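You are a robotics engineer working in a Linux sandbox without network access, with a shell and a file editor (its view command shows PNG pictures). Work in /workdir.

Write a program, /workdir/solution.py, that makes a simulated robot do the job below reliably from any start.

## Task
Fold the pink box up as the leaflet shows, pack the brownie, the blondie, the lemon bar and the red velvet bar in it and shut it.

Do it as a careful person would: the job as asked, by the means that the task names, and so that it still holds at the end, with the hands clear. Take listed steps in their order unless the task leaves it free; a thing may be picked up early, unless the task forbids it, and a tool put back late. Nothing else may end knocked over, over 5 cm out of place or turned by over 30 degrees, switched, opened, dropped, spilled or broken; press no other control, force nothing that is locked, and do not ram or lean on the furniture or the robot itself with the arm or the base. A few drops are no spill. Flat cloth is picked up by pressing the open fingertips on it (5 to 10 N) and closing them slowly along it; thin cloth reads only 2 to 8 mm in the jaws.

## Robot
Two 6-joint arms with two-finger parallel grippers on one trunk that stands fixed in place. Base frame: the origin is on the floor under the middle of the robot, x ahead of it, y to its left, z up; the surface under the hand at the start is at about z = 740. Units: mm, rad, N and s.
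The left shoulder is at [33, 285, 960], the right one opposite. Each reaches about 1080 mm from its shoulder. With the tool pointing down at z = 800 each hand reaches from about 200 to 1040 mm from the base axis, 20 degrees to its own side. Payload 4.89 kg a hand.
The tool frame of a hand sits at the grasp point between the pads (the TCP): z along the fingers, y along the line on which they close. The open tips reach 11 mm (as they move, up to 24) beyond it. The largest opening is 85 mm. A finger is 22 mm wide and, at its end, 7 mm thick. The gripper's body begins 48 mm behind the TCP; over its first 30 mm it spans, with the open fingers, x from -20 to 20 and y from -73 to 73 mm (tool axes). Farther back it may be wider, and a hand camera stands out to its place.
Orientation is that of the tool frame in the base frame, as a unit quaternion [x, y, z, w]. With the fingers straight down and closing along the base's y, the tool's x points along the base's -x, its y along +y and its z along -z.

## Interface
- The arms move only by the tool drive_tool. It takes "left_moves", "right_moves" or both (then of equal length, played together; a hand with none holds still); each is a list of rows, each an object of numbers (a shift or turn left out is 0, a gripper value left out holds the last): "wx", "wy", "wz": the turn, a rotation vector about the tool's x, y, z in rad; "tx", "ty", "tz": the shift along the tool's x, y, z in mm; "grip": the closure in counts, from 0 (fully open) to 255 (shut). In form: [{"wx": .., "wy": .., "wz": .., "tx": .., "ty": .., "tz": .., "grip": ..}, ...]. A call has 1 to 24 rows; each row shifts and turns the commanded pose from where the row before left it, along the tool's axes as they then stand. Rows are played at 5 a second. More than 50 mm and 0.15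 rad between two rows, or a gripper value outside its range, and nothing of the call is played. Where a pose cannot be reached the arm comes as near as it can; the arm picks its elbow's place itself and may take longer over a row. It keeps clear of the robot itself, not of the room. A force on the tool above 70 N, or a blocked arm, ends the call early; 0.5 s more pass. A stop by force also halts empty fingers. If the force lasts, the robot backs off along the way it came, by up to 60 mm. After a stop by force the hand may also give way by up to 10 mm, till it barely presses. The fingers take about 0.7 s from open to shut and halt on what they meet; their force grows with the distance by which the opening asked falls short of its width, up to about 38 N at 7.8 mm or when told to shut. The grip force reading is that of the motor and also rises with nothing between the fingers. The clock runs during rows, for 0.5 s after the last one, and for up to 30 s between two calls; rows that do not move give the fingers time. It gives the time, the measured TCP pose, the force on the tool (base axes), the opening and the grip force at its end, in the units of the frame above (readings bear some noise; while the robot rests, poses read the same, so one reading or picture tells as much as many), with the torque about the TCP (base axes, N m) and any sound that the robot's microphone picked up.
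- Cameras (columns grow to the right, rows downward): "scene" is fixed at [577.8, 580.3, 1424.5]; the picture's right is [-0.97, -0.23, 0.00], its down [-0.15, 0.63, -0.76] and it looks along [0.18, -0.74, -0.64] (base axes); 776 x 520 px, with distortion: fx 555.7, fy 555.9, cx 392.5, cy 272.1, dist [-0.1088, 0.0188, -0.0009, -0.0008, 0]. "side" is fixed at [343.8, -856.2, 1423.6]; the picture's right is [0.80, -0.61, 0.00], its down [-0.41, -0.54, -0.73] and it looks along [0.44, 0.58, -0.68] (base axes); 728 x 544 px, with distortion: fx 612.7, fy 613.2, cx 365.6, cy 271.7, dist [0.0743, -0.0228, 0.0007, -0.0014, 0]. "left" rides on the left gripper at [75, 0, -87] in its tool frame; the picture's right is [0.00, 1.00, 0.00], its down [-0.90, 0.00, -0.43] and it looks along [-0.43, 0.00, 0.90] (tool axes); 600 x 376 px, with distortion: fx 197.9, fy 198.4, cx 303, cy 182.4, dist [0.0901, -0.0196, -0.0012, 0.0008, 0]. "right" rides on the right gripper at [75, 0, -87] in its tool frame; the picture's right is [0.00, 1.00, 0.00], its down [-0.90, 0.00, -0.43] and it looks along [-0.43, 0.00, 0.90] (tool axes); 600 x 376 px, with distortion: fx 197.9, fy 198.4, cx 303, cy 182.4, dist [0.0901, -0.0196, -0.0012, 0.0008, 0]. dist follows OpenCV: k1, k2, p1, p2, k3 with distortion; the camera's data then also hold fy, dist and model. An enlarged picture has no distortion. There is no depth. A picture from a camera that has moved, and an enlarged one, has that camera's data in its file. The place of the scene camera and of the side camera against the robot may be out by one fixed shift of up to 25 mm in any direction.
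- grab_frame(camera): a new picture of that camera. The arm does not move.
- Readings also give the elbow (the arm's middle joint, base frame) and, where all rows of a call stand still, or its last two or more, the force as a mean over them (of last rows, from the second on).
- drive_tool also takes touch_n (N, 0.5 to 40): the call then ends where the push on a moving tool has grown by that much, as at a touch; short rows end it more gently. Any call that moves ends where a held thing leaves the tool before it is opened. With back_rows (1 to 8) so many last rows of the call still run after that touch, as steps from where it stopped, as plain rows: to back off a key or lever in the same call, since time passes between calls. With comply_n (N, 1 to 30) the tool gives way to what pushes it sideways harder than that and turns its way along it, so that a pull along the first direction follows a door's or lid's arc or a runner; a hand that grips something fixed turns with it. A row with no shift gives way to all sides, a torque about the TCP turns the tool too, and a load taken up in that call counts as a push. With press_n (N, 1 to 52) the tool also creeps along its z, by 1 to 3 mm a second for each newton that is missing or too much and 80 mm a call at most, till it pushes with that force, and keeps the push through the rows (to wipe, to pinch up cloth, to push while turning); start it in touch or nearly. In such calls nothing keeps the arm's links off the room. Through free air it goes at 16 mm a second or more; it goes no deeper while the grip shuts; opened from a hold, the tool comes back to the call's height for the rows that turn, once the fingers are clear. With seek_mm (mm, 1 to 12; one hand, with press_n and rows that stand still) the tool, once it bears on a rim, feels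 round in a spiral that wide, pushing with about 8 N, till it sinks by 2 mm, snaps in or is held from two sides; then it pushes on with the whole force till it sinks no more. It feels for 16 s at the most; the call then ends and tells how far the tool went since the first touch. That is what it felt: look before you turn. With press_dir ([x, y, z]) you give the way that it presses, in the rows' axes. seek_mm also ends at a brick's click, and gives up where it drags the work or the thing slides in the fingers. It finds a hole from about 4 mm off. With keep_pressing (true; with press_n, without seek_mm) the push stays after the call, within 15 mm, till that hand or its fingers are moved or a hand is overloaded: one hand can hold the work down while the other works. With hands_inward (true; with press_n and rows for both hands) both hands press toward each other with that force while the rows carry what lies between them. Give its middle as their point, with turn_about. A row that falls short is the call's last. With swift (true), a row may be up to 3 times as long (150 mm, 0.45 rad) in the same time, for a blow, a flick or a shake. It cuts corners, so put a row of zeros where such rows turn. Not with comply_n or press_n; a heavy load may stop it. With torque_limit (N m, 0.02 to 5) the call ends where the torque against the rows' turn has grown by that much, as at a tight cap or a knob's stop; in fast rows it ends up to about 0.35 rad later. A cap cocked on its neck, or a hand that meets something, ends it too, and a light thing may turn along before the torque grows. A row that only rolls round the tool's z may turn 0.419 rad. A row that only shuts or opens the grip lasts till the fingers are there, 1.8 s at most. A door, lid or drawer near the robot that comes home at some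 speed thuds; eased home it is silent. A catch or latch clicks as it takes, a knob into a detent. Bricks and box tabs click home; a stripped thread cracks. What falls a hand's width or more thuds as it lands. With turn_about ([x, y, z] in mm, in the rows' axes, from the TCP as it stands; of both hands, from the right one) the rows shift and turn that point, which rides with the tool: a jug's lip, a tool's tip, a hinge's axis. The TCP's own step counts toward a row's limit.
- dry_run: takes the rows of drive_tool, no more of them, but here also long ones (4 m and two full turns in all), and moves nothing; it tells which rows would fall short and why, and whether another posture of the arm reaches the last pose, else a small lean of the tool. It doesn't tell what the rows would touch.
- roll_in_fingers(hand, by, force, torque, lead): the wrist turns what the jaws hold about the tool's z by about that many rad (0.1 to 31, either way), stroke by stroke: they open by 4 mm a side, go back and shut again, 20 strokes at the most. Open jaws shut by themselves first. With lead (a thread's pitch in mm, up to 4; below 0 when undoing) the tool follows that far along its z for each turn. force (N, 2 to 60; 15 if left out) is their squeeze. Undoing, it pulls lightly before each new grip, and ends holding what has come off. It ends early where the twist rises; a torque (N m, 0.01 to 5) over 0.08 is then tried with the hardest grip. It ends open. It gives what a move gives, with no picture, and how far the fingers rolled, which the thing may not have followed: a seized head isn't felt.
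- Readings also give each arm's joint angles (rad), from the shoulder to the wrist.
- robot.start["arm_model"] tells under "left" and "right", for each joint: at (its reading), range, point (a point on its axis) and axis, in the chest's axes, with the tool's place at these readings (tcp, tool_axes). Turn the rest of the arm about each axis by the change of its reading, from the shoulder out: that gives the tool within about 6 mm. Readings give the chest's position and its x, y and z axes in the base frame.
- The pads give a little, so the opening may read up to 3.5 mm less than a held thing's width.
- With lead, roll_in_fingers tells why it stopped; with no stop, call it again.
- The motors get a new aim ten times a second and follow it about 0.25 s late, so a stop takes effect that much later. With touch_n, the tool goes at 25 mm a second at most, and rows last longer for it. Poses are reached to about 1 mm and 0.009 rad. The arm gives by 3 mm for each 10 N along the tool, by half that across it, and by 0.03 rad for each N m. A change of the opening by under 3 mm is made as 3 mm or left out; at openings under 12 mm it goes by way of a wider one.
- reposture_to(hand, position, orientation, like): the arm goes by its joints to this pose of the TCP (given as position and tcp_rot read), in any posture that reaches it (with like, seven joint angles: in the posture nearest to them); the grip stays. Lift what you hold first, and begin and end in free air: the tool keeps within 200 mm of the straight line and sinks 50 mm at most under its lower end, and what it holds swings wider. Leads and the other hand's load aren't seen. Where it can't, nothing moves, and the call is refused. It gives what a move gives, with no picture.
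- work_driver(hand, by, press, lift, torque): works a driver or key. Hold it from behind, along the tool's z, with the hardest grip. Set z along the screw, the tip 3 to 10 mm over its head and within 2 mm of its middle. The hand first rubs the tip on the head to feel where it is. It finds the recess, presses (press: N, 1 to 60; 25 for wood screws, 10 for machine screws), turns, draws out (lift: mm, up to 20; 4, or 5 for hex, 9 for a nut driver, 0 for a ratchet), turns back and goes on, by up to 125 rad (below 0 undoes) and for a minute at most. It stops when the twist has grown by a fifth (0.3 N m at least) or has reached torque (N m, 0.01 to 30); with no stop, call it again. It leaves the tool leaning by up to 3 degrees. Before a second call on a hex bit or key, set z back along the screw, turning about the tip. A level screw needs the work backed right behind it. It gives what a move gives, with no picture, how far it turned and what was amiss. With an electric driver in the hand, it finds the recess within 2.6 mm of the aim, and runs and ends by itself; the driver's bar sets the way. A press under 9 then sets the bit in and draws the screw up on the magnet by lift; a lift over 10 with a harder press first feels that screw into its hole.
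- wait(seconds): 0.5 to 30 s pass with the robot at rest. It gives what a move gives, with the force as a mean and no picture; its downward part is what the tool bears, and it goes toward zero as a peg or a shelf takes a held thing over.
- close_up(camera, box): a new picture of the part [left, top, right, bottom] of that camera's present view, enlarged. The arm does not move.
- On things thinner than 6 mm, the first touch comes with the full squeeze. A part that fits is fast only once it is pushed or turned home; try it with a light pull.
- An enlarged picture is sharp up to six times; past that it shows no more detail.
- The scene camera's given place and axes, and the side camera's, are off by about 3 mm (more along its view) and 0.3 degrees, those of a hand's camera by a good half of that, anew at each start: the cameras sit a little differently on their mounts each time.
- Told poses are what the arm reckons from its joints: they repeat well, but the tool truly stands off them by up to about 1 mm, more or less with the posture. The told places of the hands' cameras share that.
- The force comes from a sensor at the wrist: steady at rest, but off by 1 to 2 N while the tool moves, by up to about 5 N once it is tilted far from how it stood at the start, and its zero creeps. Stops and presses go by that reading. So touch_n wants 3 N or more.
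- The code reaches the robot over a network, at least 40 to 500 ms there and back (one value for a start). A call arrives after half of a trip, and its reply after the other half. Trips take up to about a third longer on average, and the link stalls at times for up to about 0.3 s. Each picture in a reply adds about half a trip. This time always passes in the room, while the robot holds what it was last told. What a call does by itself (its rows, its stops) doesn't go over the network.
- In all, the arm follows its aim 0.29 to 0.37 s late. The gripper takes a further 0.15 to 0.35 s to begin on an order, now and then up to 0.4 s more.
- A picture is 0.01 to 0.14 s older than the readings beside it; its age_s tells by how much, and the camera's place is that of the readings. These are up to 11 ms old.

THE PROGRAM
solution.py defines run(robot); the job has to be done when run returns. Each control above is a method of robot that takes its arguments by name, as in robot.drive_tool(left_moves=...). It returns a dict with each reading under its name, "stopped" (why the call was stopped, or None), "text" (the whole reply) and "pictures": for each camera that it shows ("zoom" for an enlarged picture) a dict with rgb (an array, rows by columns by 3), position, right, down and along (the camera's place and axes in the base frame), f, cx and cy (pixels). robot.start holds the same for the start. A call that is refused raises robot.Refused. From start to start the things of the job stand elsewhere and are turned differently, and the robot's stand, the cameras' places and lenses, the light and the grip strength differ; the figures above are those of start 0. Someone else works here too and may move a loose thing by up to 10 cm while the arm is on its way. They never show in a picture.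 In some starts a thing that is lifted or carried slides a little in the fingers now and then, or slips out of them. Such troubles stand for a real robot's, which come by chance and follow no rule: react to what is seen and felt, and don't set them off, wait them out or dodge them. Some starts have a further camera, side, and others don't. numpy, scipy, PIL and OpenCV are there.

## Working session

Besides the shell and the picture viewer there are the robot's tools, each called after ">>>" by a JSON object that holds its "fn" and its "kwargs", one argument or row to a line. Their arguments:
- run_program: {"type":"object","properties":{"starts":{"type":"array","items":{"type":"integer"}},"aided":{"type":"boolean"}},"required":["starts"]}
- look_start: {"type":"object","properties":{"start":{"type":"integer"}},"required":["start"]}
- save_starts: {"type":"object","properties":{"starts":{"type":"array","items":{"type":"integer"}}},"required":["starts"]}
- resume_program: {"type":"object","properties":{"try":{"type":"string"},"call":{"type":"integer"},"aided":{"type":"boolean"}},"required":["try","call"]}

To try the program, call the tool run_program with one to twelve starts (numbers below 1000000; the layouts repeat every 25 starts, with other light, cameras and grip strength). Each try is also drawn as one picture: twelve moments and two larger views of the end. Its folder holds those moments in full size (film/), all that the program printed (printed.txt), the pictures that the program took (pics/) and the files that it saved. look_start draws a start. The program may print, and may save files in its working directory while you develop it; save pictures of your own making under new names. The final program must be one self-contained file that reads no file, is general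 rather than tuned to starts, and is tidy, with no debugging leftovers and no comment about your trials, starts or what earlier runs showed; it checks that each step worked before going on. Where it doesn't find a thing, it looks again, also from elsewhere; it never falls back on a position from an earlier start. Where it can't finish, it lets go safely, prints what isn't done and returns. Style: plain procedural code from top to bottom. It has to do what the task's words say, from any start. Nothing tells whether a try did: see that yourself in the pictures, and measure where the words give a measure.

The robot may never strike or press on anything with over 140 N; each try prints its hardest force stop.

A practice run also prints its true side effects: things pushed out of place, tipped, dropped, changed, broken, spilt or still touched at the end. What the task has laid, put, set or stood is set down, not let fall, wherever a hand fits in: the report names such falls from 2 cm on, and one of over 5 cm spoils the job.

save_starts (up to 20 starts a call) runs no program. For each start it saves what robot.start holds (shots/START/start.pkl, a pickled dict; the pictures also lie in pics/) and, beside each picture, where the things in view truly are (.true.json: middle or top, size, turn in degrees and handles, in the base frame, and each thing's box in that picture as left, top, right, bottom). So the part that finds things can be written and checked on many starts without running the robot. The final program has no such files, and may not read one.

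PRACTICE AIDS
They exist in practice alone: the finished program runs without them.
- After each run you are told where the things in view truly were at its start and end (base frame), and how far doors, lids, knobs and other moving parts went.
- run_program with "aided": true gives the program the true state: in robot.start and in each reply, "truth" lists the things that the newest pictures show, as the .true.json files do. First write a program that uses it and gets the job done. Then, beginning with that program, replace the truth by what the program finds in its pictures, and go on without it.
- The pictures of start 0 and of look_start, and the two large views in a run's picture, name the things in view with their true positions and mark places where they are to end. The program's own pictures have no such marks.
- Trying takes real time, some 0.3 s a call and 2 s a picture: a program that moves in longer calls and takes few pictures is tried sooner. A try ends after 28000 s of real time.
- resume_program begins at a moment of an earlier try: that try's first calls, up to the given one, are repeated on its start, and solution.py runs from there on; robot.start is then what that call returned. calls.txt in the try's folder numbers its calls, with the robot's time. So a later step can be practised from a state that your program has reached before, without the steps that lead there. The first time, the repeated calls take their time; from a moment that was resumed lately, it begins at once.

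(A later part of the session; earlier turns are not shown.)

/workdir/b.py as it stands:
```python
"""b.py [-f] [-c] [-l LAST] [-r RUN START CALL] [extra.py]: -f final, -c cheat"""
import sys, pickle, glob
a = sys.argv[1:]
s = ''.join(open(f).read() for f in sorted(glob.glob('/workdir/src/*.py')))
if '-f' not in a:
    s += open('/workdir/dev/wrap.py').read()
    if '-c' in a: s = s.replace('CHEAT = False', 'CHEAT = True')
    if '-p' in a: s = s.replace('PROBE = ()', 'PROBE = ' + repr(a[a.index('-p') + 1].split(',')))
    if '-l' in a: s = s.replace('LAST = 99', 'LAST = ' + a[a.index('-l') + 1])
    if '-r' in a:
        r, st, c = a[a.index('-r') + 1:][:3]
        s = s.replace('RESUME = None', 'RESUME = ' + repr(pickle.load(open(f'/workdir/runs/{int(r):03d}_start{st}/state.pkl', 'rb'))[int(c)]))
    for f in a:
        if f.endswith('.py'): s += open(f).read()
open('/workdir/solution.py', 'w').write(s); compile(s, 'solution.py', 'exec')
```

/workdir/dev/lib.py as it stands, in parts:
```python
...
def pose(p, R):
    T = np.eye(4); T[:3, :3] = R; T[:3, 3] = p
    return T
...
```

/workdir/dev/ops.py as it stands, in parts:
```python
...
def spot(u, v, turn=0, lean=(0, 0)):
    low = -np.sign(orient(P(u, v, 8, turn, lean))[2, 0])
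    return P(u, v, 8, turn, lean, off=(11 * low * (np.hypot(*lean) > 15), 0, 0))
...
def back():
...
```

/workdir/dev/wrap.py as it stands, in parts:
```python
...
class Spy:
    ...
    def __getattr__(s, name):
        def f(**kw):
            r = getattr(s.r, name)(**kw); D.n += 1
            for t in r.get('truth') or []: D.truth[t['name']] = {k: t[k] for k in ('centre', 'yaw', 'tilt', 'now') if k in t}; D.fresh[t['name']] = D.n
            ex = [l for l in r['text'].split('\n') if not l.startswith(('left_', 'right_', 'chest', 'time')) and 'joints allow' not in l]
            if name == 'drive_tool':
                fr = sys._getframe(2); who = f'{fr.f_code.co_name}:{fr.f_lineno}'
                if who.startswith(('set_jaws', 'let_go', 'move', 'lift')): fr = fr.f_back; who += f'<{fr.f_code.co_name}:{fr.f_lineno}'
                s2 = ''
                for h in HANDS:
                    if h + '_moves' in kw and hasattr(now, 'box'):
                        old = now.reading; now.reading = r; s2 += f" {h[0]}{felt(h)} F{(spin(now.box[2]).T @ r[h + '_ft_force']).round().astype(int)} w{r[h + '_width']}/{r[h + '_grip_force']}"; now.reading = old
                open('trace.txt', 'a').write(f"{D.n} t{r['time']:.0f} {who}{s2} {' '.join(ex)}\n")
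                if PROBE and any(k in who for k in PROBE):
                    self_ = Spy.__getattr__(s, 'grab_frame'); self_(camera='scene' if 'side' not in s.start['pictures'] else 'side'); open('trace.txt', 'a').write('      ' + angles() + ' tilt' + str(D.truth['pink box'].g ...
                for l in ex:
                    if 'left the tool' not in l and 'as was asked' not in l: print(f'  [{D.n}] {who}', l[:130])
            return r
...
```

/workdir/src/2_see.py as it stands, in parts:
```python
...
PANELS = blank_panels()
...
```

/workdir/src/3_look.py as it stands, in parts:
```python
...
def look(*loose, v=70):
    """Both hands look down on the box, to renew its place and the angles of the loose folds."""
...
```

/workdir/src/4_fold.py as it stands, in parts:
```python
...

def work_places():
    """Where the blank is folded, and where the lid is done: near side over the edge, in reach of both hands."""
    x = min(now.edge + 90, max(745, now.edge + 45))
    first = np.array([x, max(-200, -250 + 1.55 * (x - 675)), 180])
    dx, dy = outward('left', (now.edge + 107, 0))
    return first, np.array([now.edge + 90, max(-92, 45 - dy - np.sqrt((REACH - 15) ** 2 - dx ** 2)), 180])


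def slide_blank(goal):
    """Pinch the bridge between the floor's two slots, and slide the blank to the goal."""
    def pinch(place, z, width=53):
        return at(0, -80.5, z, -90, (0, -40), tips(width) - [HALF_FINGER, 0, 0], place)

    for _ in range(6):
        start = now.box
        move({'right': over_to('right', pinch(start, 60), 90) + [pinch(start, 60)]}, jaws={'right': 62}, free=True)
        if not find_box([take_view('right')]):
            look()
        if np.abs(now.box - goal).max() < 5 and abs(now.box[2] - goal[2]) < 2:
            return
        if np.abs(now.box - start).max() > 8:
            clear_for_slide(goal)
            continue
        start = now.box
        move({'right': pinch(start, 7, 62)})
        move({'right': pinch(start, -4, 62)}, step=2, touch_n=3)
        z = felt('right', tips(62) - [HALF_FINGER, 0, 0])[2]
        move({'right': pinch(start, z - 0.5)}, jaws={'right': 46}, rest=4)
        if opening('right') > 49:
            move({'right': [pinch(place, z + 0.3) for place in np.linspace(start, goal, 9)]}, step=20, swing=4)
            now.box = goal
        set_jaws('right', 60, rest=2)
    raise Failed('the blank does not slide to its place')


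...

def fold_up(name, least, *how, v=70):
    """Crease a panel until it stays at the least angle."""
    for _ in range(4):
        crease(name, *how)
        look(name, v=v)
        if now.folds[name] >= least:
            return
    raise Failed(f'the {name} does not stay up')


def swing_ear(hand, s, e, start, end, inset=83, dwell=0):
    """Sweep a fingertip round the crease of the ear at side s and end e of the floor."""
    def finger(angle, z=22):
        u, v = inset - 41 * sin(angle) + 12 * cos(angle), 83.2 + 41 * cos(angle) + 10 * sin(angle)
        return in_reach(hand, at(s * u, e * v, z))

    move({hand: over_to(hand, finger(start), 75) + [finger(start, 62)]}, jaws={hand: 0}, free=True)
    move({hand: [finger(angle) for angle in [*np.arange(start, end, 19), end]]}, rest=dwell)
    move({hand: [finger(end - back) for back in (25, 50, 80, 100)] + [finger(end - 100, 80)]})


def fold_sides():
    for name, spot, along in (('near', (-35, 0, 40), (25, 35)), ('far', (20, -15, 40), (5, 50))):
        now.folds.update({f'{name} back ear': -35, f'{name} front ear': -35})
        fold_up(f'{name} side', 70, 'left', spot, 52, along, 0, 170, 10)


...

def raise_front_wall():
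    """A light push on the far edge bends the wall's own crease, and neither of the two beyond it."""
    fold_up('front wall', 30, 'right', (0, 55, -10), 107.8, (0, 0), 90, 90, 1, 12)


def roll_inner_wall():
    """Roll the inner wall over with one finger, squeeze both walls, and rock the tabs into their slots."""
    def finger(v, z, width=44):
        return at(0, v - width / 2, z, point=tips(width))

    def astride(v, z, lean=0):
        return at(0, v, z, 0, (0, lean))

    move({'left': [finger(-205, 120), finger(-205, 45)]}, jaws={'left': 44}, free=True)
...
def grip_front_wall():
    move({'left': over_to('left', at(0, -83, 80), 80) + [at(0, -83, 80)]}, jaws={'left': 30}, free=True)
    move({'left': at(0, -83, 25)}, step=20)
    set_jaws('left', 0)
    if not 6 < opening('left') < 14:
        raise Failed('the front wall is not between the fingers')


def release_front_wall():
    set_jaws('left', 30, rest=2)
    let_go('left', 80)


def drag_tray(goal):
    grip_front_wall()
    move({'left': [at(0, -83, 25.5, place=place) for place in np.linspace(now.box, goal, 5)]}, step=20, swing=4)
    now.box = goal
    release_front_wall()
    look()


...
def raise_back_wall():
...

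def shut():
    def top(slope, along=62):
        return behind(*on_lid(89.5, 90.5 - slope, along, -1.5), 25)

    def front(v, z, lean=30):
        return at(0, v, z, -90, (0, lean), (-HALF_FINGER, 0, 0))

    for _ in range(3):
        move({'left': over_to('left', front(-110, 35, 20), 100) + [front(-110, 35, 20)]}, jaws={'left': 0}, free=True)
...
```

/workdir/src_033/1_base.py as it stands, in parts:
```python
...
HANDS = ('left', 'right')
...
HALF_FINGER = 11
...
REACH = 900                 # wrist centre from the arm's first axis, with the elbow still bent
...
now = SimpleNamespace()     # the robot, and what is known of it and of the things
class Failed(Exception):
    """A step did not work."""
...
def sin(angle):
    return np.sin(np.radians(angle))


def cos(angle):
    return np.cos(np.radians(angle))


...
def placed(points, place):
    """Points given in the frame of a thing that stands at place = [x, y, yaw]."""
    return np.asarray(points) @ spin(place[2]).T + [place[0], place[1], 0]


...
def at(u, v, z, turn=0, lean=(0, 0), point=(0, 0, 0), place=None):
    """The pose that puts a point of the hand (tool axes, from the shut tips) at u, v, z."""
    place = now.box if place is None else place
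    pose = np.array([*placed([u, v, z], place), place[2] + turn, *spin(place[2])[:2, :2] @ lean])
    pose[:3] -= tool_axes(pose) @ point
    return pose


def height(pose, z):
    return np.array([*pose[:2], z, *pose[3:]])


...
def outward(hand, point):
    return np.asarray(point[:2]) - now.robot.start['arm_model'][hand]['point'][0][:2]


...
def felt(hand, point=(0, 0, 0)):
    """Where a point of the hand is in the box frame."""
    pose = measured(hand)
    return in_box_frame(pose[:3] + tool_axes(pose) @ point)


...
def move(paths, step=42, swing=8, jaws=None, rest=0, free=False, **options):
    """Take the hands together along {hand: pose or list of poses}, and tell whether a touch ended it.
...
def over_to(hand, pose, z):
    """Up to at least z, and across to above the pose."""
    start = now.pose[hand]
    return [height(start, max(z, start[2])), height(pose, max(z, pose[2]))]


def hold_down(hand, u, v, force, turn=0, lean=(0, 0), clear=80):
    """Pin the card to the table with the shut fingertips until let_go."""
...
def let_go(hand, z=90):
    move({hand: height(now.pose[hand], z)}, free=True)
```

```bash
cd /workdir; diff src_033/4_fold.py src/4_fold.py | head -220; sed -n '/== 2/,/== 3/p' runs/033_start5/trace.txt | head -20 | cut -c1-200
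```

```text
44,45c44,45
< def crease(name, holder, spot, length, along, turn, over, dwell):
<     """Raise a flat panel by its cut edge, and bend it well past upright so that it stays up.
---
> def crease(name, holder, spot, length, along, turn, over, dwell, push=20):
>     """Raise a flat panel by its cut edge, and bend it on to the angle over, as it springs back.
77,78c77,78
<         lift(felt(hand)[2] - 0.3, 0, 42, along[0], 20)
<         move({hand: finger(length + 10, 36, along[0])}, free=True)
---
>         lift(felt(hand)[2] - 0.3, 0, 42, along[0], push)
>         move({hand: finger(length + 10, 0.7 * length, along[0])}, free=True)
80c80
<         lift(2, 12, 52, along[1], 12)
---
>         lift(2, 12, 52, along[1], 0.6 * push)
84c84
<     move({hand: [*map(bend, steps[::-1] + [90]), finger(20, length), finger(30, 75)]}, step=25, free=True)
---
>     move({hand: [*map(bend, steps[::-1] + [90]), finger(20, length), finger(30, length + 30)]}, step=25, free=True)
133,143c133,134
<     """Take the upright inner wall by its faces and carry it round the front wall's crease."""
<     def grasp(angle, above=21):
<         return at(0, -87.5 - 51 * cos(angle), 1.4 + 51 * sin(angle) + above)
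< 
<     move({'left': over_to('left', grasp(0, 70), 85) + [grasp(0, 70)]}, jaws={'left': 50}, free=True)
<     move({'left': grasp(0)}, step=25)
<     set_jaws('left', 0)
<     if 1.5 < opening('left') < 6:
<         move({'left': [grasp(angle) for angle in range(10, 91, 10)]}, rest=2)
<     set_jaws('left', 44, rest=1)
<     move({'left': grasp(70, 75)}, free=True)
---
>     """A light push on the far edge bends the wall's own crease, and neither of the two beyond it."""
>     fold_up('front wall', 30, 'right', (0, 55, -10), 107.8, (0, 0), 90, 90, 1, 12)
154,155c145,146
<     move({'left': [finger(-165, 120), finger(-165, 80)]}, jaws={'left': 44})
<     move({'left': [finger(-130, 80), finger(-95, 85)]}, step=20)
---
>     move({'left': [finger(-205, 120), finger(-205, 45)]}, jaws={'left': 44}, free=True)
>     move({'left': [finger(-160, 55), finger(-125, 73), finger(-95, 85)]}, step=20)
178,191c169,179
< def fold_front():
<     fold_up('inner wall', 50, 'right', (0, 55, -10), 53.3, (0, 0), 90, 138, 1)
<     for _ in range(3):
<         hold_down('right', 0, 55, 45, 90, (0, -10))
<         if now.folds['front wall'] < 25:
<             raise_front_wall()
<         roll_inner_wall()
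<         let_go('right')
<         now.folds.update({'front wall': 90, 'inner wall': 178, 'near side': 90, 'far side': 90,
<                           'near front ear': 90, 'far front ear': 90})
<         look('front wall')
<         if now.folds['front wall'] > 80:
<             return
<     raise Failed('the tabs do not lock')
---
> def lock_front_wall():
>     hold_down('right', 0, 55, 45, 90, (0, -10))
>     roll_inner_wall()
>     let_go('right')
>     if not now.clicks:
>         raise Failed('the tabs do not lock')
>     now.folds.update({'front wall': 90, 'inner wall': 178, 'near side': 90, 'far side': 90,
>                       'near front ear': 90, 'far front ear': 90})
>     look('front wall')
>     if now.folds['front wall'] < 80:
>         raise Failed('the front wall does not stay up')
215,220d202
< def fold_wings_and_flap():
<     fold_up('near wing', 80, 'left', (-20, 205, 40), 43.5, (245, 255), 0, 178, 10, v=200)
<     fold_up('far wing', 80, 'left', (10, 205, 40), 43.5, (235, 265), 0, 178, 10, v=200)
<     fold_up('flap', 40, 'left', (10, 205, 40), 43.3, (0, 0), 90, 115, 4, v=200)
< 
< 
243,245c225,233
< def raise_back_wall():
<     def wing(angle, off=17):
<         return at(76, *on_lid(angle, 0, 34 + angle / 45, off), -90, (0, angle - 50))
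---
> def lift_lid():
>     """Raise the lid from under its near wing, which juts out over the table's edge."""
>     def under(angle, z=0, u=108):
>         return at(u, 86.5 + 174 * cos(angle), z + 174 * sin(angle), 0, (-45, 0), (-HALF_FINGER, 0, 0))
> 
>     move({'right': over_to('right', under(0, 60, 135), 100) + [under(0, -12, 135)]}, jaws={'right': 0})
>     move({'right': [under(0, -12), *map(under, range(5, 46, 10))]}, step=20, rest=2)
>     move({'right': [under(20), under(20, 0, 150), at(150, 380, 200, 0, (-20, 0))]})
> 
246a235
> def raise_back_wall():
253,261c242
<     move({'right': over_to('right', wing(0, 70), 110) + [wing(0, 70)]}, jaws={'right': 30}, free=True)
<     move({'right': wing(0)}, step=20)
<     set_jaws('right', 0)
<     if not 1.5 < opening('right') < 6:
<         raise Failed('the near wing is not between the fingers')
<     move({'right': [wing(angle) for angle in range(10, 61, 10)]}, rest=6)
<     move({'right': wing(30)})
<     set_jaws('right', 30, rest=2)
<     move({'right': [wing(30, 80), at(120, 380, 250, -20)]})
---
>     lift_lid()
263,264c244
<     move({'right': [behind_lid(12), behind_lid(28)]}, step=20, rest=3)
<     move({'right': [behind_lid(0), behind(200, 70), behind(330, 100), behind(330, 230)]}, free=True)
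---
>     move({'right': [behind(200, 70), behind(330, 100), behind(330, 230)]}, free=True)
266c246
<     now.folds.update({'back wall': 36, 'lid': 7, 'near back ear': 92, 'far back ear': 92})
---
>     now.folds.update({'back wall': 44, 'near back ear': 92, 'far back ear': 92})
269c249
<     if now.folds['back wall'] < 20:
---
>     if now.folds['back wall'] < 25:
272a253,272
> def lay_lid_back():
>     """The wings and the flap can be creased only against the table."""
>     def finger(angle):
>         return at(0, 86.5 + 150 * cos(angle), 2 + 150 * sin(angle), 90, (0, 0))
> 
>     hold_down('left', -5, -25, 25, -90, (0, 26))
>     move({'right': over_to('right', finger(65), 200) + [finger(65)]}, jaws={'right': 0})
>     move({'right': [finger(angle) for angle in range(60, -1, -10)]}, step=20, rest=10)
>     move({'right': [finger(10), finger(30), height(finger(30), 200)]}, step=30, free=True)
>     let_go('left', 110)
>     now.folds.update({'back wall': 10})
>     look('back wall', 'lid', v=200)
> 
> 
> def fold_wings_and_flap():
>     fold_up('near wing', 80, 'left', (-20, 205, 40), 43.5, (245, 255), 0, 178, 10, v=200)
>     fold_up('far wing', 80, 'left', (10, 205, 40), 43.5, (235, 265), 0, 178, 10, v=200)
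>     fold_up('flap', 40, 'left', (10, 205, 40), 43.3, (0, 0), 90, 115, 4, v=200)
> 
> 
340c340,341
<          ('fold the front wall and lock it', fold_front),
---
>          ('raise the front wall', raise_front_wall),
>          ('roll the inner wall over and lock it', lock_front_wall),
342d342
<          ('fold the wings and the flap', fold_wings_and_flap),
343a344,345
>          ('lay the lid back', lay_lid_back),
>          ('fold the wings and the flap', fold_wings_and_flap),
== 2 fold the sides up
51 t80 crease:746 r[152.6  25.2  59.6] F[0 0 1] w0.0/33.2 
52 t85 hold_down:202 l[-34.6   7.9  33.8] F[-1 -1 -2] w0.0/31.0 
53 t86 hold_down:203 l[-35.5   8.2  14.8] F[-1 -1 -3] w0.0/31.1 
54 t88 hold_down:205 l[-35.    8.4   9.5] F[12 -7 44] w0.0/31.4 
55 t90 crease:748 r[152.2  25.7  17.5] F[0 0 0] w0.0/34.0 
56 t91 crease:750 r[152.7  24.9 -12.4] F[0 0 0] w0.0/33.9 
57 t94 lift:740<crease:751 r[125.2  25.2  24.9] F[ 5 -1 -2] w0.0/31.4 
58 t98 crease:759 r[49.2 34.7 16.6] F[12  2 11] w0.0/31.7 
59 t101 crease:761 r[121.2  34.9  76.3] F[0 0 0] w0.0/34.0 
60 t102 let_go:211<crease:762 l[-35.6  10.5  62.5] F[-1  0 -3] w0.0/30.8 
61 t107 look:511 l[ -40.1 -200.1  149.2] F[0 0 0] w0.0/31.1 r[-39.9  69.1 210.9] F[0 0 0] w0.0/33.9 
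<63> e[-0.1  0.3  0.1] near side:87 | near=87 eNB=-38 eNF=-38
64 t110 crease:746 r[-152.4    4.6   60.3] F[0 0 0] w0.0/33.9 
65 t114 hold_down:202 l[20.1 -6.4 35.3] F[-1 -1 -2] w0.0/30.7 
66 t116 hold_down:203 l[19.8 -6.4 15.2] F[-1 -1 -3] w0.0/30.8 
67 t118 hold_down:205 l[19.5 -6.4  9.6] F[11 -4 43] w0.0/31.7 
68 t119 crease:748 r[-151.2    4.5   20. ] F[0 0 0] w0.0/34.0 
69 t121 crease:753 r[-152.9    4.3   -0.1] F[0 0 3] w0.0/33.5 
70 t124 lift:740<crease:754 r[-130.3    4.8   35.2] F[-9 -1  1] w0.0/32.1 
```

```bash
cd /workdir; sed -n '/== 4/,$p' runs/033_start5/trace.txt | cut -c1-180 | head -60; echo; sed -n '/== 4/,/== 5/p' runs/033_start2/trace.txt | cut -c1-180 | head -40; tail -5 runs/035_start5/calls.txt | cut -c1-600
```

```text
== 4 fold the front wall and lock it
106 t203 crease:746 l[  -0.1 -214.3   59.6] F[-1  1  0] w0.0/31.2 
107 t207 hold_down:202 r[-1.1 54.7 34.5] F[-1  0  0] w0.0/33.9 
108 t209 hold_down:203 r[ 0.3 55.3  8.1] F[0 0 0] w0.0/34.2 
109 t211 hold_down:205 r[ 0.2 55.2  3.8] F[12  1 45] w0.0/31.5 
110 t213 crease:748 l[   0.5 -214.9   17.6] F[-1  0  1] w0.0/30.8 
111 t215 crease:753 l[  -0.6 -212.6    0.1] F[0 0 5] w0.0/31.1 
112 t218 lift:740<crease:754 l[  -1.6 -188.3   36.3] F[-2 -8  4] w0.0/32.0 
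113 t219 crease:755 l[   1.1 -211.9   34.9] F[-1  1  0] w0.0/30.9 
114 t220 crease:756 l[  -0.2 -208.3    1.4] F[-1  0  1] w0.0/30.8 
115 t223 lift:740<crease:757 l[  -0.2 -185.    33.6] F[ 1 -5  3] w0.0/31.1 
116 t225 crease:759 l[   0.1 -117.    32.6] F[ 0 -2  2] w0.0/32.3 
117 t227 crease:761 l[   0.7 -180.    74.2] F[0 1 0] w0.0/30.9 
118 t229 let_go:211<crease:762 r[-0.  55.2 68.8] F[0 0 0] w0.0/34.0 
119 t233 look:511 l[ -40.3 -200.6  150. ] F[-1  0  0] w0.0/30.8 r[-40.   69.5 209.7] F[ 0  0 -1] w0.0/33.9 
<121> e[0.4 0.7 0.1] inner wall:76 | h1=5 h2=6 h3=66
122 t238 hold_down:202 r[ 0.  56.  34.8] F[0 0 0] w0.0/33.8 
123 t240 hold_down:203 r[ 0.3 54.6  8.3] F[0 0 0] w0.0/33.9 
124 t242 hold_down:205 r[-0.1 54.6  3.8] F[13  1 44] w0.0/31.9 
125 t245 raise_front_wall:814 l[  -0.1 -137.6   71.2] F[0 0 0] w49.7/0.1 
126 t246 raise_front_wall:815 l[  -0.7 -139.5   22.2] F[0 0 1] w49.7/0.2 
127 t249 set_jaws:189<raise_front_wall:816 l[  -0.4 -142.8   22.4] F[-1 -7  1] w2.9/36.5 
128 t252 raise_front_wall:818 l[ -0.5 -89.1  74.4] F[-2 -2  5] w3.1/36.3 
129 t255 set_jaws:189<raise_front_wall:819 l[ -0.6 -90.3  74.3] F[0 0 1] w43.9/0.3 
130 t256 raise_front_wall:820 l[   0.1 -105.3  124.3] F[-1  1  0] w43.9/0.0 
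131 t257 roll_inner_wall:831 l[  -0.8 -187.1   78.5] F[0 0 0] w43.9/0.1 
132 t259 roll_inner_wall:832 l[   0.3 -117.2   83.2] F[-1  0  1] w43.9/0.1 
133 t261 roll_inner_wall:833 l[  0.3 -72.4  52.7] F[-1  0  2] w43.9/0.0 
134 t264 roll_inner_wall:834 l[  0.1 -65.4  34.7] F[ 3 -1 22] w48.4/14.0 
135 t266 roll_inner_wall:836 l[  0.2 -69.2  33.2] F[ 4  1 27] w39.3/17.7 
136 t267 roll_inner_wall:836 l[ -0.  -74.3  31.5] F[ 6 -2 28] w26.5/12.3 
137 t268 roll_inner_wall:837 l[ -1.5 -74.7  21.8] F[-1  0 20] w25.2/9.5 
138 t270 roll_inner_wall:838 l[ -1.1 -82.3  13.2] F[-2 -5 12] w9.1/30.7 
139 t272 roll_inner_wall:841 l[ -1.1 -82.2  13.2] F[-4 -1  3] w9.1/30.4 
140 t274 roll_inner_wall:842 l[ -1.1 -82.2  13.1] F[ 0 -3 14] w9.1/30.5 
141 t275 roll_inner_wall:844 l[ -0.7 -80.8  12.7] F[-7 10  8] w12.5/40.7 
142 t277 roll_inner_wall:844 l[ -1.1 -82.5  12.1] F[ 0 -5  8] w9.9/32.2 
143 t278 roll_inner_wall:844 l[ -1.  -82.3  12. ] F[-2 -3  8] w9.1/30.7 
144 t280 roll_inner_wall:841 l[ -1.1 -82.2  12. ] F[-6 -2  1] w9.1/30.6 
145 t282 roll_inner_wall:842 l[ -1.  -82.2  12. ] F[-1  0 13] w9.1/30.7 
146 t283 roll_inner_wall:844 l[ -0.9 -80.7  11.5] F[-7 10  5] w12.5/41.5 
147 t285 roll_inner_wall:844 l[ -0.8 -82.3  11.1] F[-2 -4  5] w9.9/32.6 
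148 t286 roll_inner_wall:844 l[ -0.8 -82.1  11. ] F[-3 -2  7] w9.1/30.8 
149 t288 roll_inner_wall:841 l[ -0.5 -82.1  12.4] F[-6 -1  1] w9.1/30.5 
150 t290 roll_inner_wall:842 l[ -0.7 -82.   10.8] F[-2 -3 11] w9.1/30.8 
151 t292 roll_inner_wall:844 l[ -1.  -80.9  10.2] F[-5  9  3] w12.5/41.4 
152 t293 roll_inner_wall:844 l[ -0.6 -82.3  10. ] F[-2 -7  5] w9.9/32.9 
153 t294 roll_inner_wall:844 l[ -0.6 -81.9   9.9] F[-3 -1  5] w9.6/30.4 
154 t297 set_jaws:189<roll_inner_wall:847 l[ -0.5 -81.4  10.1] F[0 3 1] w31.2/1.5 
155 t298 roll_inner_wall:848 l[ -0.  -82.2  80.2] F[-1  1  0] w31.2/0.1 
156 t300 let_go:211<fold_front:862 r[-0.4 55.3 68.3] F[0 0 0] w0.0/33.8 
157 t304 look:511 l[ -39.8 -199.7  150.8] F[-1  1  0] w0.0/32.0 r[-39.6  69.3 209.5] F[0 0 0] w0.0/33.5 
<159> e[-1.5  1.   0.9] front wall:36 | far=87 near=88 eFF=85 eNF=86 h1=52 h2=34 h3=69
160 t310 hold_down:202 r[-0.4 55.1 34.7] F[0 0 0] w0.0/34.0 
161 t311 hold_down:203 r[-0.4 55.   8.3] F[0 0 0] w0.0/33.7 
162 t313 hold_down:205 r[-0.7 54.8  3.9] F[13  1 44] w0.0/32.0 
163 t315 roll_inner_wall:831 l[   0.1 -187.2   78.2] F[0 0 1] w43.7/0.0 
164 t317 roll_inner_wall:832 l[  -0.1 -116.2   83. ] F[-1  1  0] w43.7/0.1 
165 t319 roll_inner_wall:833 l[ -0.3 -72.1  52.4] F[-2  0  2] w43.9/0.3 
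166 t322 roll_inner_wall:834 l[ -0.7 -71.7  46.8] F[ 10 -16  45] w48.4/16.6 

== 4 fold the front wall and lock it
107 t234 crease:746 l[  -0.4 -213.3   60.1] F[0 0 0] w0.0/16.7 
108 t238 hold_down:202 r[-0.3 55.3 34.9] F[0 0 0] w0.0/17.5 
109 t240 hold_down:203 r[-0.2 55.   7.2] F[ 1 -1  0] w0.0/17.3 
110 t242 hold_down:205 r[-0.5 55.1  3.6] F[13 -1 44] w0.0/11.4 
111 t244 crease:748 l[  -0.6 -213.6   18.5] F[0 0 1] w0.0/16.7 
112 t247 crease:753 l[  -0.1 -213.3   -0.1] F[ 1 -2  6] w0.0/17.2 
113 t250 lift:740<crease:754 l[  -0.2 -189.5   35.8] F[  1 -10   4] w0.0/11.1 
114 t251 crease:755 l[  -0.  -212.6   34.9] F[0 0 0] w0.0/16.7 
115 t253 crease:756 l[   0.7 -208.     1.3] F[ 0 -1  0] w0.0/17.2 
116 t256 lift:740<crease:757 l[  -0.1 -187.5   33.7] F[ 0 -6  2] w0.0/11.2 
117 t258 crease:759 l[   1.  -115.9   33.7] F[ 0 -3  2] w0.0/11.1 
118 t260 crease:761 l[   0.4 -179.8   74.1] F[-1  0  0] w0.0/16.4 
119 t262 let_go:211<crease:762 r[-0.3 56.3 70.3] F[ 0  0 -1] w0.0/17.5 
120 t267 look:511 l[ -39.2 -200.3  150. ] F[-1 -1  0] w0.0/17.2 r[-39.5  69.9 209.4] F[0 0 0] w0.0/17.3 
<122> e[-0.2  0.7  0.4] inner wall:69 | h1=5 h2=61 h3=10
123 t273 hold_down:202 r[-0.4 55.  35.5] F[0 0 1] w0.0/16.7 
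124 t274 hold_down:203 r[ 0.5 54.2  8.2] F[ 0 -1  0] w0.0/17.3 
125 t276 hold_down:205 r[ 0.2 54.2  3.6] F[13  0 44] w0.0/11.4 
126 t280 raise_front_wall:814 l[  -0.5 -138.2   71.4] F[0 0 0] w50.1/0.0 
127 t282 raise_front_wall:815 l[  -0.3 -139.    22.4] F[-1  0  1] w50.1/0.0 
128 t284 set_jaws:189<raise_front_wall:816 l[  -0.4 -138.    22.9] F[-1  3  0] w2.9/16.2 
129 t288 raise_front_wall:818 l[ -0.2 -88.5  72.9] F[-3 -4 -5] w2.9/16.4 
130 t290 set_jaws:189<raise_front_wall:819 l[ -0.3 -88.5  72.5] F[-1 -1  0] w43.9/0.1 
131 t292 raise_front_wall:820 l[   0.  -104.7  125. ] F[0 0 0] w43.9/0.1 
132 t294 roll_inner_wall:831 l[  -0.5 -187.4   77.9] F[0 0 1] w43.9/0.1 
133 t295 roll_inner_wall:832 l[   0.3 -117.6   82.3] F[ 0 -1  0] w43.6/0.1 
134 t298 roll_inner_wall:833 l[  0.2 -72.9  52.7] F[ 0 -1  3] w43.9/0.0 
135 t300 roll_inner_wall:834 l[  0.1 -66.6  23.7] F[0 0 4] w44.5/0.9 
136 t302 roll_inner_wall:836 l[  0.5 -70.7  18.9] F[-1  4  2] w35.2/2.1 
137 t304 roll_inner_wall:836 l[  0.7 -76.3  16.2] F[-1  3  1] w24.1/2.3 
138 t305 roll_inner_wall:837 l[  0.1 -75.6  12.7] F[-1  3  7] w24.4/3.1 
139 t308 roll_inner_wall:838 l[ -0.  -76.2  12.5] F[-1  9 10] w22.8/16.4 
140 t310 roll_inner_wall:841 l[  0.3 -78.8  13.2] F[-2  5  4] w17.6/14.6 
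141 t312 roll_inner_wall:842 l[  0.3 -79.2  13.1] F[ 1  5 16] w16.8/13.1 
142 t315 roll_inner_wall:844 l[  0.3 -79.7  12.2] F[0 6 8] w15.6/21.1 
143 t317 roll_inner_wall:844 l[ -0.4 -83.2  11.4] F[ 3 -7 10] w10.8/19.9 
144 t318 roll_inner_wall:844 l[ -0.2 -82.3  11.2] F[ 0 -2  9] w9.2/17.6 
145 t320 roll_inner_wall:841 l[ -0.2 -82.3  11.3] F[-2 -3 -1] w9.2/17.8 
146 t323 roll_inner_wall:842 l[ -0.2 -82.2  11.1] F[ 0 -2 11] w9.2/17.6 
55 89.2 s grab_frame
56 90.4 s drive_tool
57 90.6 s grab_frame
58 92.1 s drive_tool
59 92.3 s grab_frame
```

View /workdir/runs/035_start5/film.png

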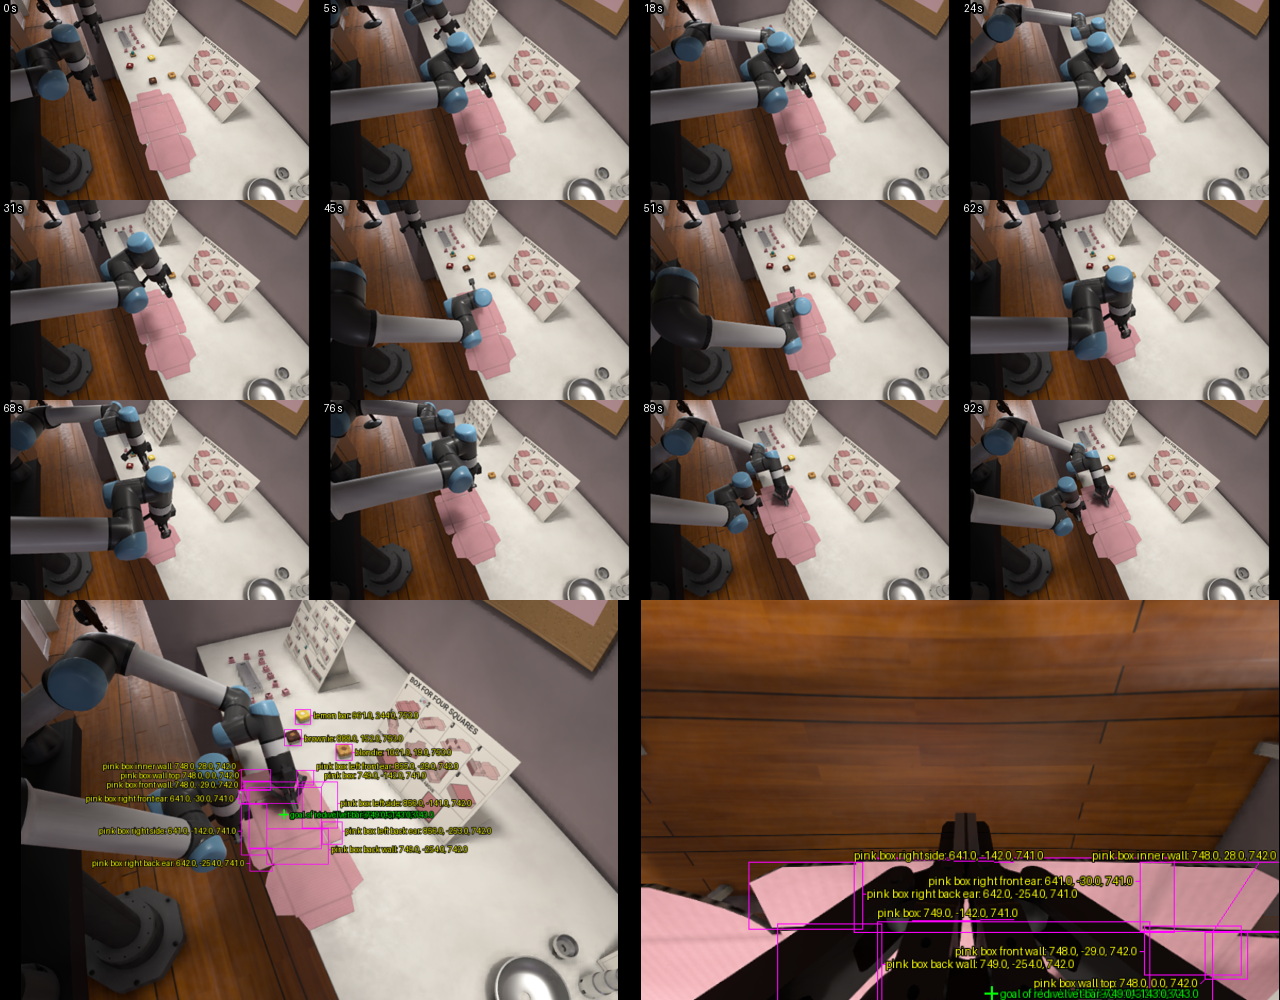

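```bash
cd /workdir; cp -r src src_035
python3 - <<'E'
import re
s = open('src/4_fold.py').read()
def sub(a, b, new):
    global s
    i = s.index(a); j = s.index(b, i); s = s[:i] + new + s[j:]
sub('def work_places', 'def slide_blank', '''def work_places():
    """Where the walls are folded, with their near ends over the table's edge, and where the lid is done."""
    x = now.edge + 55
    first = np.array([x, max(-200, -250 + 1.55 * (x - 675)), 180])
    dx, dy = outward('left', (now.edge + 107, 0))
    return first, np.array([now.edge + 90, max(-92, 45 - dy - np.sqrt((REACH - 15) ** 2 - dx ** 2)), 180])


''')
sub('def crease', 'def fold_up', '''def pin_path(spot):
    """The way on which the left hand brings a spot of the card down to the table: the lid is in the air."""
    u, v = spot
    angles = np.linspace(now.folds['back wall'] + 15, 12, 5) if v > 86.5 else []
    return [at(u, 86.5 + (v - 86.5) * cos(a), (v - 86.5) * sin(a), 90, (0, 40), (HALF_FINGER, 0, 0)) for a in angles]


def crease(name, spot, length, along, turn, over, dwell):
    """Raise a flat panel by its cut edge, and bend it on to the angle over, as it springs back.

    The left hand pins the card at the spot. along gives the right hand's two places along the
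    crease: for the first lift, and for the rest.
    """
    _, point, away, _ = PANELS[name]
    away = np.array(away)
    side = (-HALF_FINGER * round(away @ [cos(turn), sin(turn)]), 0, 0)

    def finger(out, z, c=along[1]):
        return at(*(away * (away @ point + out) + np.abs(away[::-1]) * c), z, turn, point=side)

    def lift(radius, z, start, end, c):
        move({'right': [finger(radius * cos(a), z + length * (sin(a) - sin(start)), c)
                        for a in np.linspace(start, end, 9)]})

    def bend(angle, radius=length - 9):
        return finger(radius * cos(angle) + 1.5 * sin(angle), 1.5 + radius * sin(angle) - 1.5 * cos(angle))

    def push():
        return placed([*away, 0], [0, 0, now.box[2]]) @ now.reading['right_ft_force']

    down = pin_path(spot)
    beside = finger(length + 8, 18, along[0])
    if down:
        move({'left': over_to('left', down[0], 150) + down[:1], 'right': height(now.pose['right'], 300)}, jaws={'left': 0})
        move({'left': down[1:]}, step=15)
    else:
        move({'right': over_to('right', beside, 90)}, jaws={'right': 0})
    hold_down('left', *spot, 45, 90, (0, 40), clear=20 if down else 80)
    move({'right': over_to('right', beside, 90) + [beside]}, jaws={'right': 0}, free=True)
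    unloaded = push()
    overhangs = finger(length, 0)[0] < now.edge - HALF_FINGER - 12
    move({'right': [height(beside, z) for z in ((3, -12) if overhangs else (7, 3, 0, -2))]}, rest=2)
    z, radius = felt('right')[2] - 0.3, length - 1
    for _ in range(6):
        move({'right': [finger(radius + 2, z, along[0]), finger(radius, z, along[0])]}, rest=2)
        missing = EDGE_PUSH - (push() - unloaded)
        radius -= min(missing / 6, 2.5)
        if missing < 8:
            break
    lift(radius, z, 0, 48 if overhangs else 42, along[0])
    if not overhangs:
        move({'right': finger(length + 10, 36, along[0])}, free=True)
        move({'right': [finger(length + 8, 10), finger(length + 3, 2)]}, step=25)
        lift(radius + 1, 2, 12, 52, along[1])
    steps = [angle for angle in (110, 130, 145, 160) if angle < over - 5]
    move({'right': [finger(18, length / 1.85), finger(2, length / 1.65), *map(bend, steps), bend(over, length - 7)]},
         step=20, rest=dwell)
    move({'right': [*map(bend, steps[::-1] + [90]), finger(20, length), finger(30, 75)]}, step=25, free=True)
    if down:
        move({'right': height(now.pose['right'], 300)})
        move({'left': down[::-1]}, step=15)
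    let_go('left', 160 if down else 90)


''')
sub('def fold_up', 'def swing_ear', '''def fold_up(name, least, *how, also=(), v=70):
    """Crease a panel until it stays at the least angle."""
    for _ in range(4):
        crease(name, *how)
        look(*also, name, v=v)
        if now.folds[name] >= least:
            return
    raise Failed(f'the {name} does not stay up')


''')
s = s.replace("(('near', (-35, 0, 40), (25, 35)), ('far', (20, -15, 40), (5, 50)))", "(('near', (-35, 0), (25, 35)), ('far', (20, -15), (5, 50)))")
s = s.replace("fold_up(f'{name} side', 70, 'left', spot, 52, along, 0, 170, 10)", "fold_up(f'{name} side', 70, spot, 52, along, 0, 170, 10)")
sub('def raise_front_wall', 'def roll_inner_wall', '''def raise_wall(name, hand, holder, e):
    """Swing the wall at end e of the floor up from under its near end, which juts out over the table's edge."""
    def under(angle, out=0, up=0):
        v, z = 92.5 + 42 * cos(angle) + 1.4 * sin(angle), 42 * sin(angle) - 15
        return at(70.5 + out, e * v, z + up, 0, (-39, 0), (-HALF_FINGER, 0, 0))

    for _ in range(3):
        hold_down(holder, 0, 0, 45, 90 * -e, (0, 26 * e))
        move({hand: over_to(hand, under(0, 35, 60), 100) + [under(0, 35, -3)]}, jaws={hand: 0}, free=True)
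        move({hand: [under(0, 0, -3), *map(under, np.linspace(0, 87, 12))]}, step=20, rest=3)
        move({hand: [under(60), under(35), under(20), under(20, 70), under(20, 70, 220)]}, free=True)
        let_go(holder, 110)
        now.folds[name] = 42
        look(name)
        if now.folds[name] > 25:
            return
    raise Failed(f'the {name} does not rise')


''')
sub('def lift_lid', 'def shut', '''def raise_back_wall():
    """The back ears have to stand square first, or they jam the wall."""
    grip_front_wall()
    for s in (-1, 1):
        swing_ear('right', s, 1, 50, 168, inset=78.6, dwell=10)
    move({'right': at(60, 150, 110)})
    release_front_wall()
    now.folds.update({'near back ear': 92, 'far back ear': 92})
    raise_wall('back wall', 'right', 'left', 1)


def fold_wings_and_flap():
    how = dict(also=['back wall'], v=200)
    fold_up('near wing', 80, (-20, 205), 43.5, (245, 255), 0, 178, 10, **how)
    fold_up('far wing', 80, (10, 205), 43.5, (235, 265), 0, 178, 10, **how)
    fold_up('flap', 40, (10, 205), 43.3, (0, 0), 90, 115, 4, **how)


''')
sub("         ('raise the front wall'", "         ('fold the wings", '''         ('raise the front wall', lambda: raise_wall('front wall', 'left', 'right', -1)),
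         ('roll the inner wall over and lock it', lock_front_wall),
         ('raise the back wall', raise_back_wall),
         ('draw the box nearer', lambda: drag_tray(work_places()[1])),
''')
s = s.replace("def work_places", "EDGE_PUSH = 20              # N, for enough friction to lift a panel by its cut edge\n\n\ndef work_places", 1)
open('src/4_fold.py', 'w').write(s)
w = open('dev/wrap.py').read()
w = w.replace("self_(camera='scene' if 'side' not in s.start['pictures'] else 'side')", "self_(camera=[h for h in HANDS if h + '_moves' in kw][0])")
open('dev/wrap.py', 'w').write(w)
E
grep -n "def hold_down" -A12 src/1_base.py | head -5; python3 b.py -c && python3 fake.py 2 5 8 11 2>&1 | tail -60; cat fake.py | head -80
```

```text
198:def hold_down(hand, u, v, force, turn=0, lean=(0, 0), clear=80):
199-    """Pin the card to the table with the shut fingertips until let_go."""
200-    lower_edge = -np.sign(tool_axes(at(u, v, 0, turn, lean))[2, 0]) * (np.hypot(*lean) > 15)
201-    pose = at(u, v, 8, turn, lean, (HALF_FINGER * lower_edge, 0, 0))
202-    move({hand: over_to(hand, pose, clear) + [height(pose, 35)]}, jaws={hand: 0}, free=True)
== start 2
   aside red velvet bar [ 693. -129.   46.] -> [721.  92. 151.] heading 90.0 lean 0.0
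   139 raise_wall:857<raise_back_wall:962<run:1052 {'right j3': (8, 0.16)}
   149 crease:772<fold_up:806<fold_wings_and_flap:967 {'clear': (-11, 'w3', 'pad', 15)}
   151 hold_down:202<crease:776<fold_up:806 {'clear': (19, 'w3', 'pad', 2)}
   182 lift:760<crease:788<fold_up:806 {'clear': (11, 'cam', 'cam', 8)}
   186 crease:794<fold_up:806<fold_wings_and_flap:968 {'clear': (22, 'cam', 'cam', 3)}
   187 crease:796<fold_up:806<fold_wings_and_flap:968 {'clear': (22, 'cam', 'cam', 2)}
   aside brownie [898.  61. -51.] -> [897. 160. 135.] heading 129.0 lean 4.0
The box is folded, packed and shut.
   time 606 calls 285 [[644, -200, 180], [679, -92, 180]]
== start 5
   aside brownie [885.  22. 174.] -> [885. 156. 182.] heading 180.0 lean 6.0
   148 crease:772<fold_up:806<fold_wings_and_flap:967 {'clear': (-11, 'w3', 'pad', 15)}
   150 hold_down:202<crease:776<fold_up:806 {'clear': (19, 'w3', 'pad', 2)}
   181 lift:760<crease:788<fold_up:806 {'clear': (11, 'cam', 'cam', 8)}
   185 crease:794<fold_up:806<fold_wings_and_flap:968 {'clear': (22, 'cam', 'cam', 3)}
   186 crease:796<fold_up:806<fold_wings_and_flap:968 {'clear': (22, 'cam', 'cam', 2)}
   187 crease:798<fold_up:806<fold_wings_and_flap:968 {'right j3': (5, 0.15)}
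   190 look:518<fold_up:807<fold_wings_and_flap:968 {'right j3': (0, 0.15)}
   aside blondie [1021.   19.   85.] -> [897. 136. 179.] heading 175.0 lean 39.0
   aside lemon bar [961. 244.  96.] -> [905. 164. 180.] heading 186.0 lean 6.0
The box is folded, packed and shut.
   time 643 calls 299 [[744.0, -143.0, 180.0], [779.0, -26.0, 180.0]]
== start 8
   137 crease:772<fold_up:806<fold_wings_and_flap:967 {'clear': (-11, 'w3', 'pad', 15)}
   139 hold_down:202<crease:776<fold_up:806 {'clear': (19, 'w3', 'pad', 2)}
   170 lift:760<crease:788<fold_up:806 {'clear': (11, 'cam', 'cam', 8)}
   174 crease:794<fold_up:806<fold_wings_and_flap:968 {'clear': (22, 'cam', 'cam', 3)}
   175 crease:796<fold_up:806<fold_wings_and_flap:968 {'clear': (22, 'cam', 'cam', 2)}
   aside brownie [1023.   76.   34.] -> [923. 228. 311.] heading 304.0 lean 48.0
   aside blondie [917. 130.  48.] -> [895. 224. 143.] heading 138.0 lean 2.0
   aside red velvet bar [1007.  -16.  124.] -> [875.  76. 306.] heading 304.0 lean 49.0
The box is folded, packed and shut.
   time 674 calls 306 [[694, -200, 180], [729, -92, 180]]
== start 11
   aside brownie [ 651.  -47. -165.] -> [649.  92. 114.] heading 90.0 lean 0.0
   139 raise_wall:857<raise_back_wall:962<run:1052 {'right j3': (8, 0.16)}
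   149 crease:772<fold_up:806<fold_wings_and_flap:967 {'clear': (-11, 'w3', 'pad', 15)}
   151 hold_down:202<crease:776<fold_up:806 {'clear': (19, 'w3', 'pad', 2)}
   182 lift:760<crease:788<fold_up:806 {'clear': (11, 'cam', 'cam', 8)}
   186 crease:794<fold_up:806<fold_wings_and_flap:968 {'clear': (22, 'cam', 'cam', 3)}
   187 crease:796<fold_up:806<fold_wings_and_flap:968 {'clear': (22, 'cam', 'cam', 2)}
The box is folded, packed and shut.
   time 587 calls 272 [[644, -200, 180], [679, -92, 180]]
"""kinematic dry run of src/*: reach, joint limits, clearance between the arms, with ideal vision"""
import sys, pickle, json, glob, numpy as np, os
sys.path.insert(0, '/workdir/dev'); import kin
from scipy.spatial.transform import Rotation as Rot
class Fake:
    class Refused(Exception): pass
    def __init__(s, n):
        s.start = d = pickle.load(open(f'/workdir/shots/{n}/start.pkl', 'rb')); s.truth = {}
        for f in glob.glob(f'/workdir/shots/{n}/pics/*.true.json'):
            for t in json.load(open(f))['things']: s.truth[t['name']] = t
        s.q = {h: np.array(d[h + '_joint angles'])[kin.J] for h in ('left', 'right')}
        s.T = {}; s.w = {'left': 85.2, 'right': 85.2}; s.t = 0; s.n = 0; s.seen = {}
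        for h in s.q:
            T = np.eye(4); T[:3, :3] = Rot.from_quat(d[h + '_tcp_rot']).as_matrix(); T[:3, 3] = d[h + '_position']; s.T[h] = T
    def reply(s):
        r = dict(time=s.t, stopped=None, text='click', pictures={})
        for h in s.q:
            r.update({h + '_position': s.T[h][:3, 3].tolist(), h + '_tcp_rot': Rot.from_matrix(s.T[h][:3, :3]).as_quat().tolist(), h + '_ft_force': [0, 0, 50], h + '_ft_torque': [0, 0, 0], h + '_width': s.w[h], h + '_grip_force': 1})
        return r
    def wait(s, seconds): return s.reply()
    def drive_tool(s, left_moves=None, right_moves=None, **kw):
        s.n += 1; M = {h: m for h, m in (('left', left_moves), ('right', right_moves)) if m}
        N = len(next(iter(M.values()))); assert 1 <= N <= 24; s.t += N * .2 + .8
        fr = sys._getframe(2); who = f'{fr.f_code.co_name}:{fr.f_lineno}'
        for _ in range(2): fr = fr.f_back; who += f'<{fr.f_code.co_name}:{fr.f_lineno}'
        msg = {}; best = (999,)
        for i in range(N):
            for h, m in M.items():
                r = m[i]; w = np.array([r.get(k, 0) for k in ('wx', 'wy', 'wz')]); t = np.array([r.get(k, 0) for k in ('tx', 'ty', 'tz')])
                if np.linalg.norm(t) > 50 or np.linalg.norm(w) > .15: msg[h + ' ROW TOO LONG'] = (i, np.linalg.norm(t).round(), np.linalg.norm(w).round(3))
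                D = np.eye(4); D[:3, :3] = Rot.from_rotvec(w).as_matrix(); D[:3, 3] = t; s.T[h] = s.T[h] @ D
                if 'grip' in r: s.w[h] = float(np.interp(r['grip'], [0, 60, 100, 120, 160, 200, 240, 255], [85.2, 65.1, 52.5, 45.1, 31.1, 18.5, 4.8, 0]))
                s.q[h], e = kin.ik(h, s.T[h], s.q[h])
                L = kin.lim(h); mar = np.minimum(s.q[h] - L[:, 0], L[:, 1] - s.q[h])
                if e > 1: msg[h + ' SHORT'] = (i, round(e), s.T[h][:3, 3].round().tolist())
                for j in range(6):
                    if mar[j] < (0.2 if j == 2 else 0.08): msg[f'{h} j{j+1}'] = (i, round(float(mar[j]), 2))
            C = {h: kin.caps(h, s.q[h], s.w[h]) for h in s.q}
            best = min(best, (*kin.clear(C['left'], C['right']), i))
        if best[0] < 22: msg['clear'] = (round(best[0]), *best[1:])
        if msg: print(f'   {s.n} {who}', msg)
        return s.reply()
def dry(n):
    f = Fake(n); G = {}; exec(compile(''.join(open(p).read() for p in sorted(glob.glob('/workdir/src/*.py'))), 'solution', 'exec'), G); now = G['now']
    cakes = {c: np.array([*f.truth[c]['centre'][:2], f.truth[c]['yaw']]) for c in G['CAKES']}
    edge = {0: 639, 1: 639, 8: 639, 5: 689}.get(n % 25, 589); first = []
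    def find_box(views, loose=(), span=30):
        if not first: b = f.truth['pink box']; now.box = np.array([*b['centre'][:2], b['yaw'] % 360]); first.append(1)
        for k in loose: now.folds[k] = {'back wall': 36, 'flap': 60, 'inner wall': 70}.get(k, 90)
        return True
    def opening(h):
        return {'slide_blank': 53, 'grip_front_wall': 9}.get(sys._getframe(1).f_code.co_name, 3)
    def measure_cake(name, view, near, z=0):
        if sys._getframe(1).f_code.co_name == 'carry_cake': cakes[name] = np.array(near, float)
        return cakes[name].copy()
    def sample(layer, grid):
        ok = grid[..., 0] > edge
        for c in [*cakes.values(), *[t['centre'] for k, t in f.truth.items() if 'peg' in k or 'tile' in k]]: ok &= np.hypot(grid[..., 0] - c[0], grid[..., 1] - c[1]) > 32
        return ok * 1.
    pa = G['put_aside']
    def put_aside(name, polygons):
        a = cakes[name]; g = G['cake_grasp'](name); pa(name, polygons); print('   aside', name, a.round(), '->', cakes[name].round(), 'heading', g[3].round(), 'lean', np.hypot(*g[4:]).round())
    G.update(take_view=lambda h: {'bare': 0}, project=lambda v, g: g, sample=sample, find_edge=lambda v: edge, find_box=find_box, fit_box=lambda *a, **k: True, opening=opening, measure_cake=measure_cake, spot_cake=lambda name, v: np.array([*cakes[name][:2], 0]), put_aside=put_aside)
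    G['run'](f); print('   time', round(f.t), 'calls', f.n, [p.round().tolist() for p in G['work_places']()])
if __name__ == '__main__':
    for a in sys.argv[1:]: print('== start', a); dry(int(a))
```

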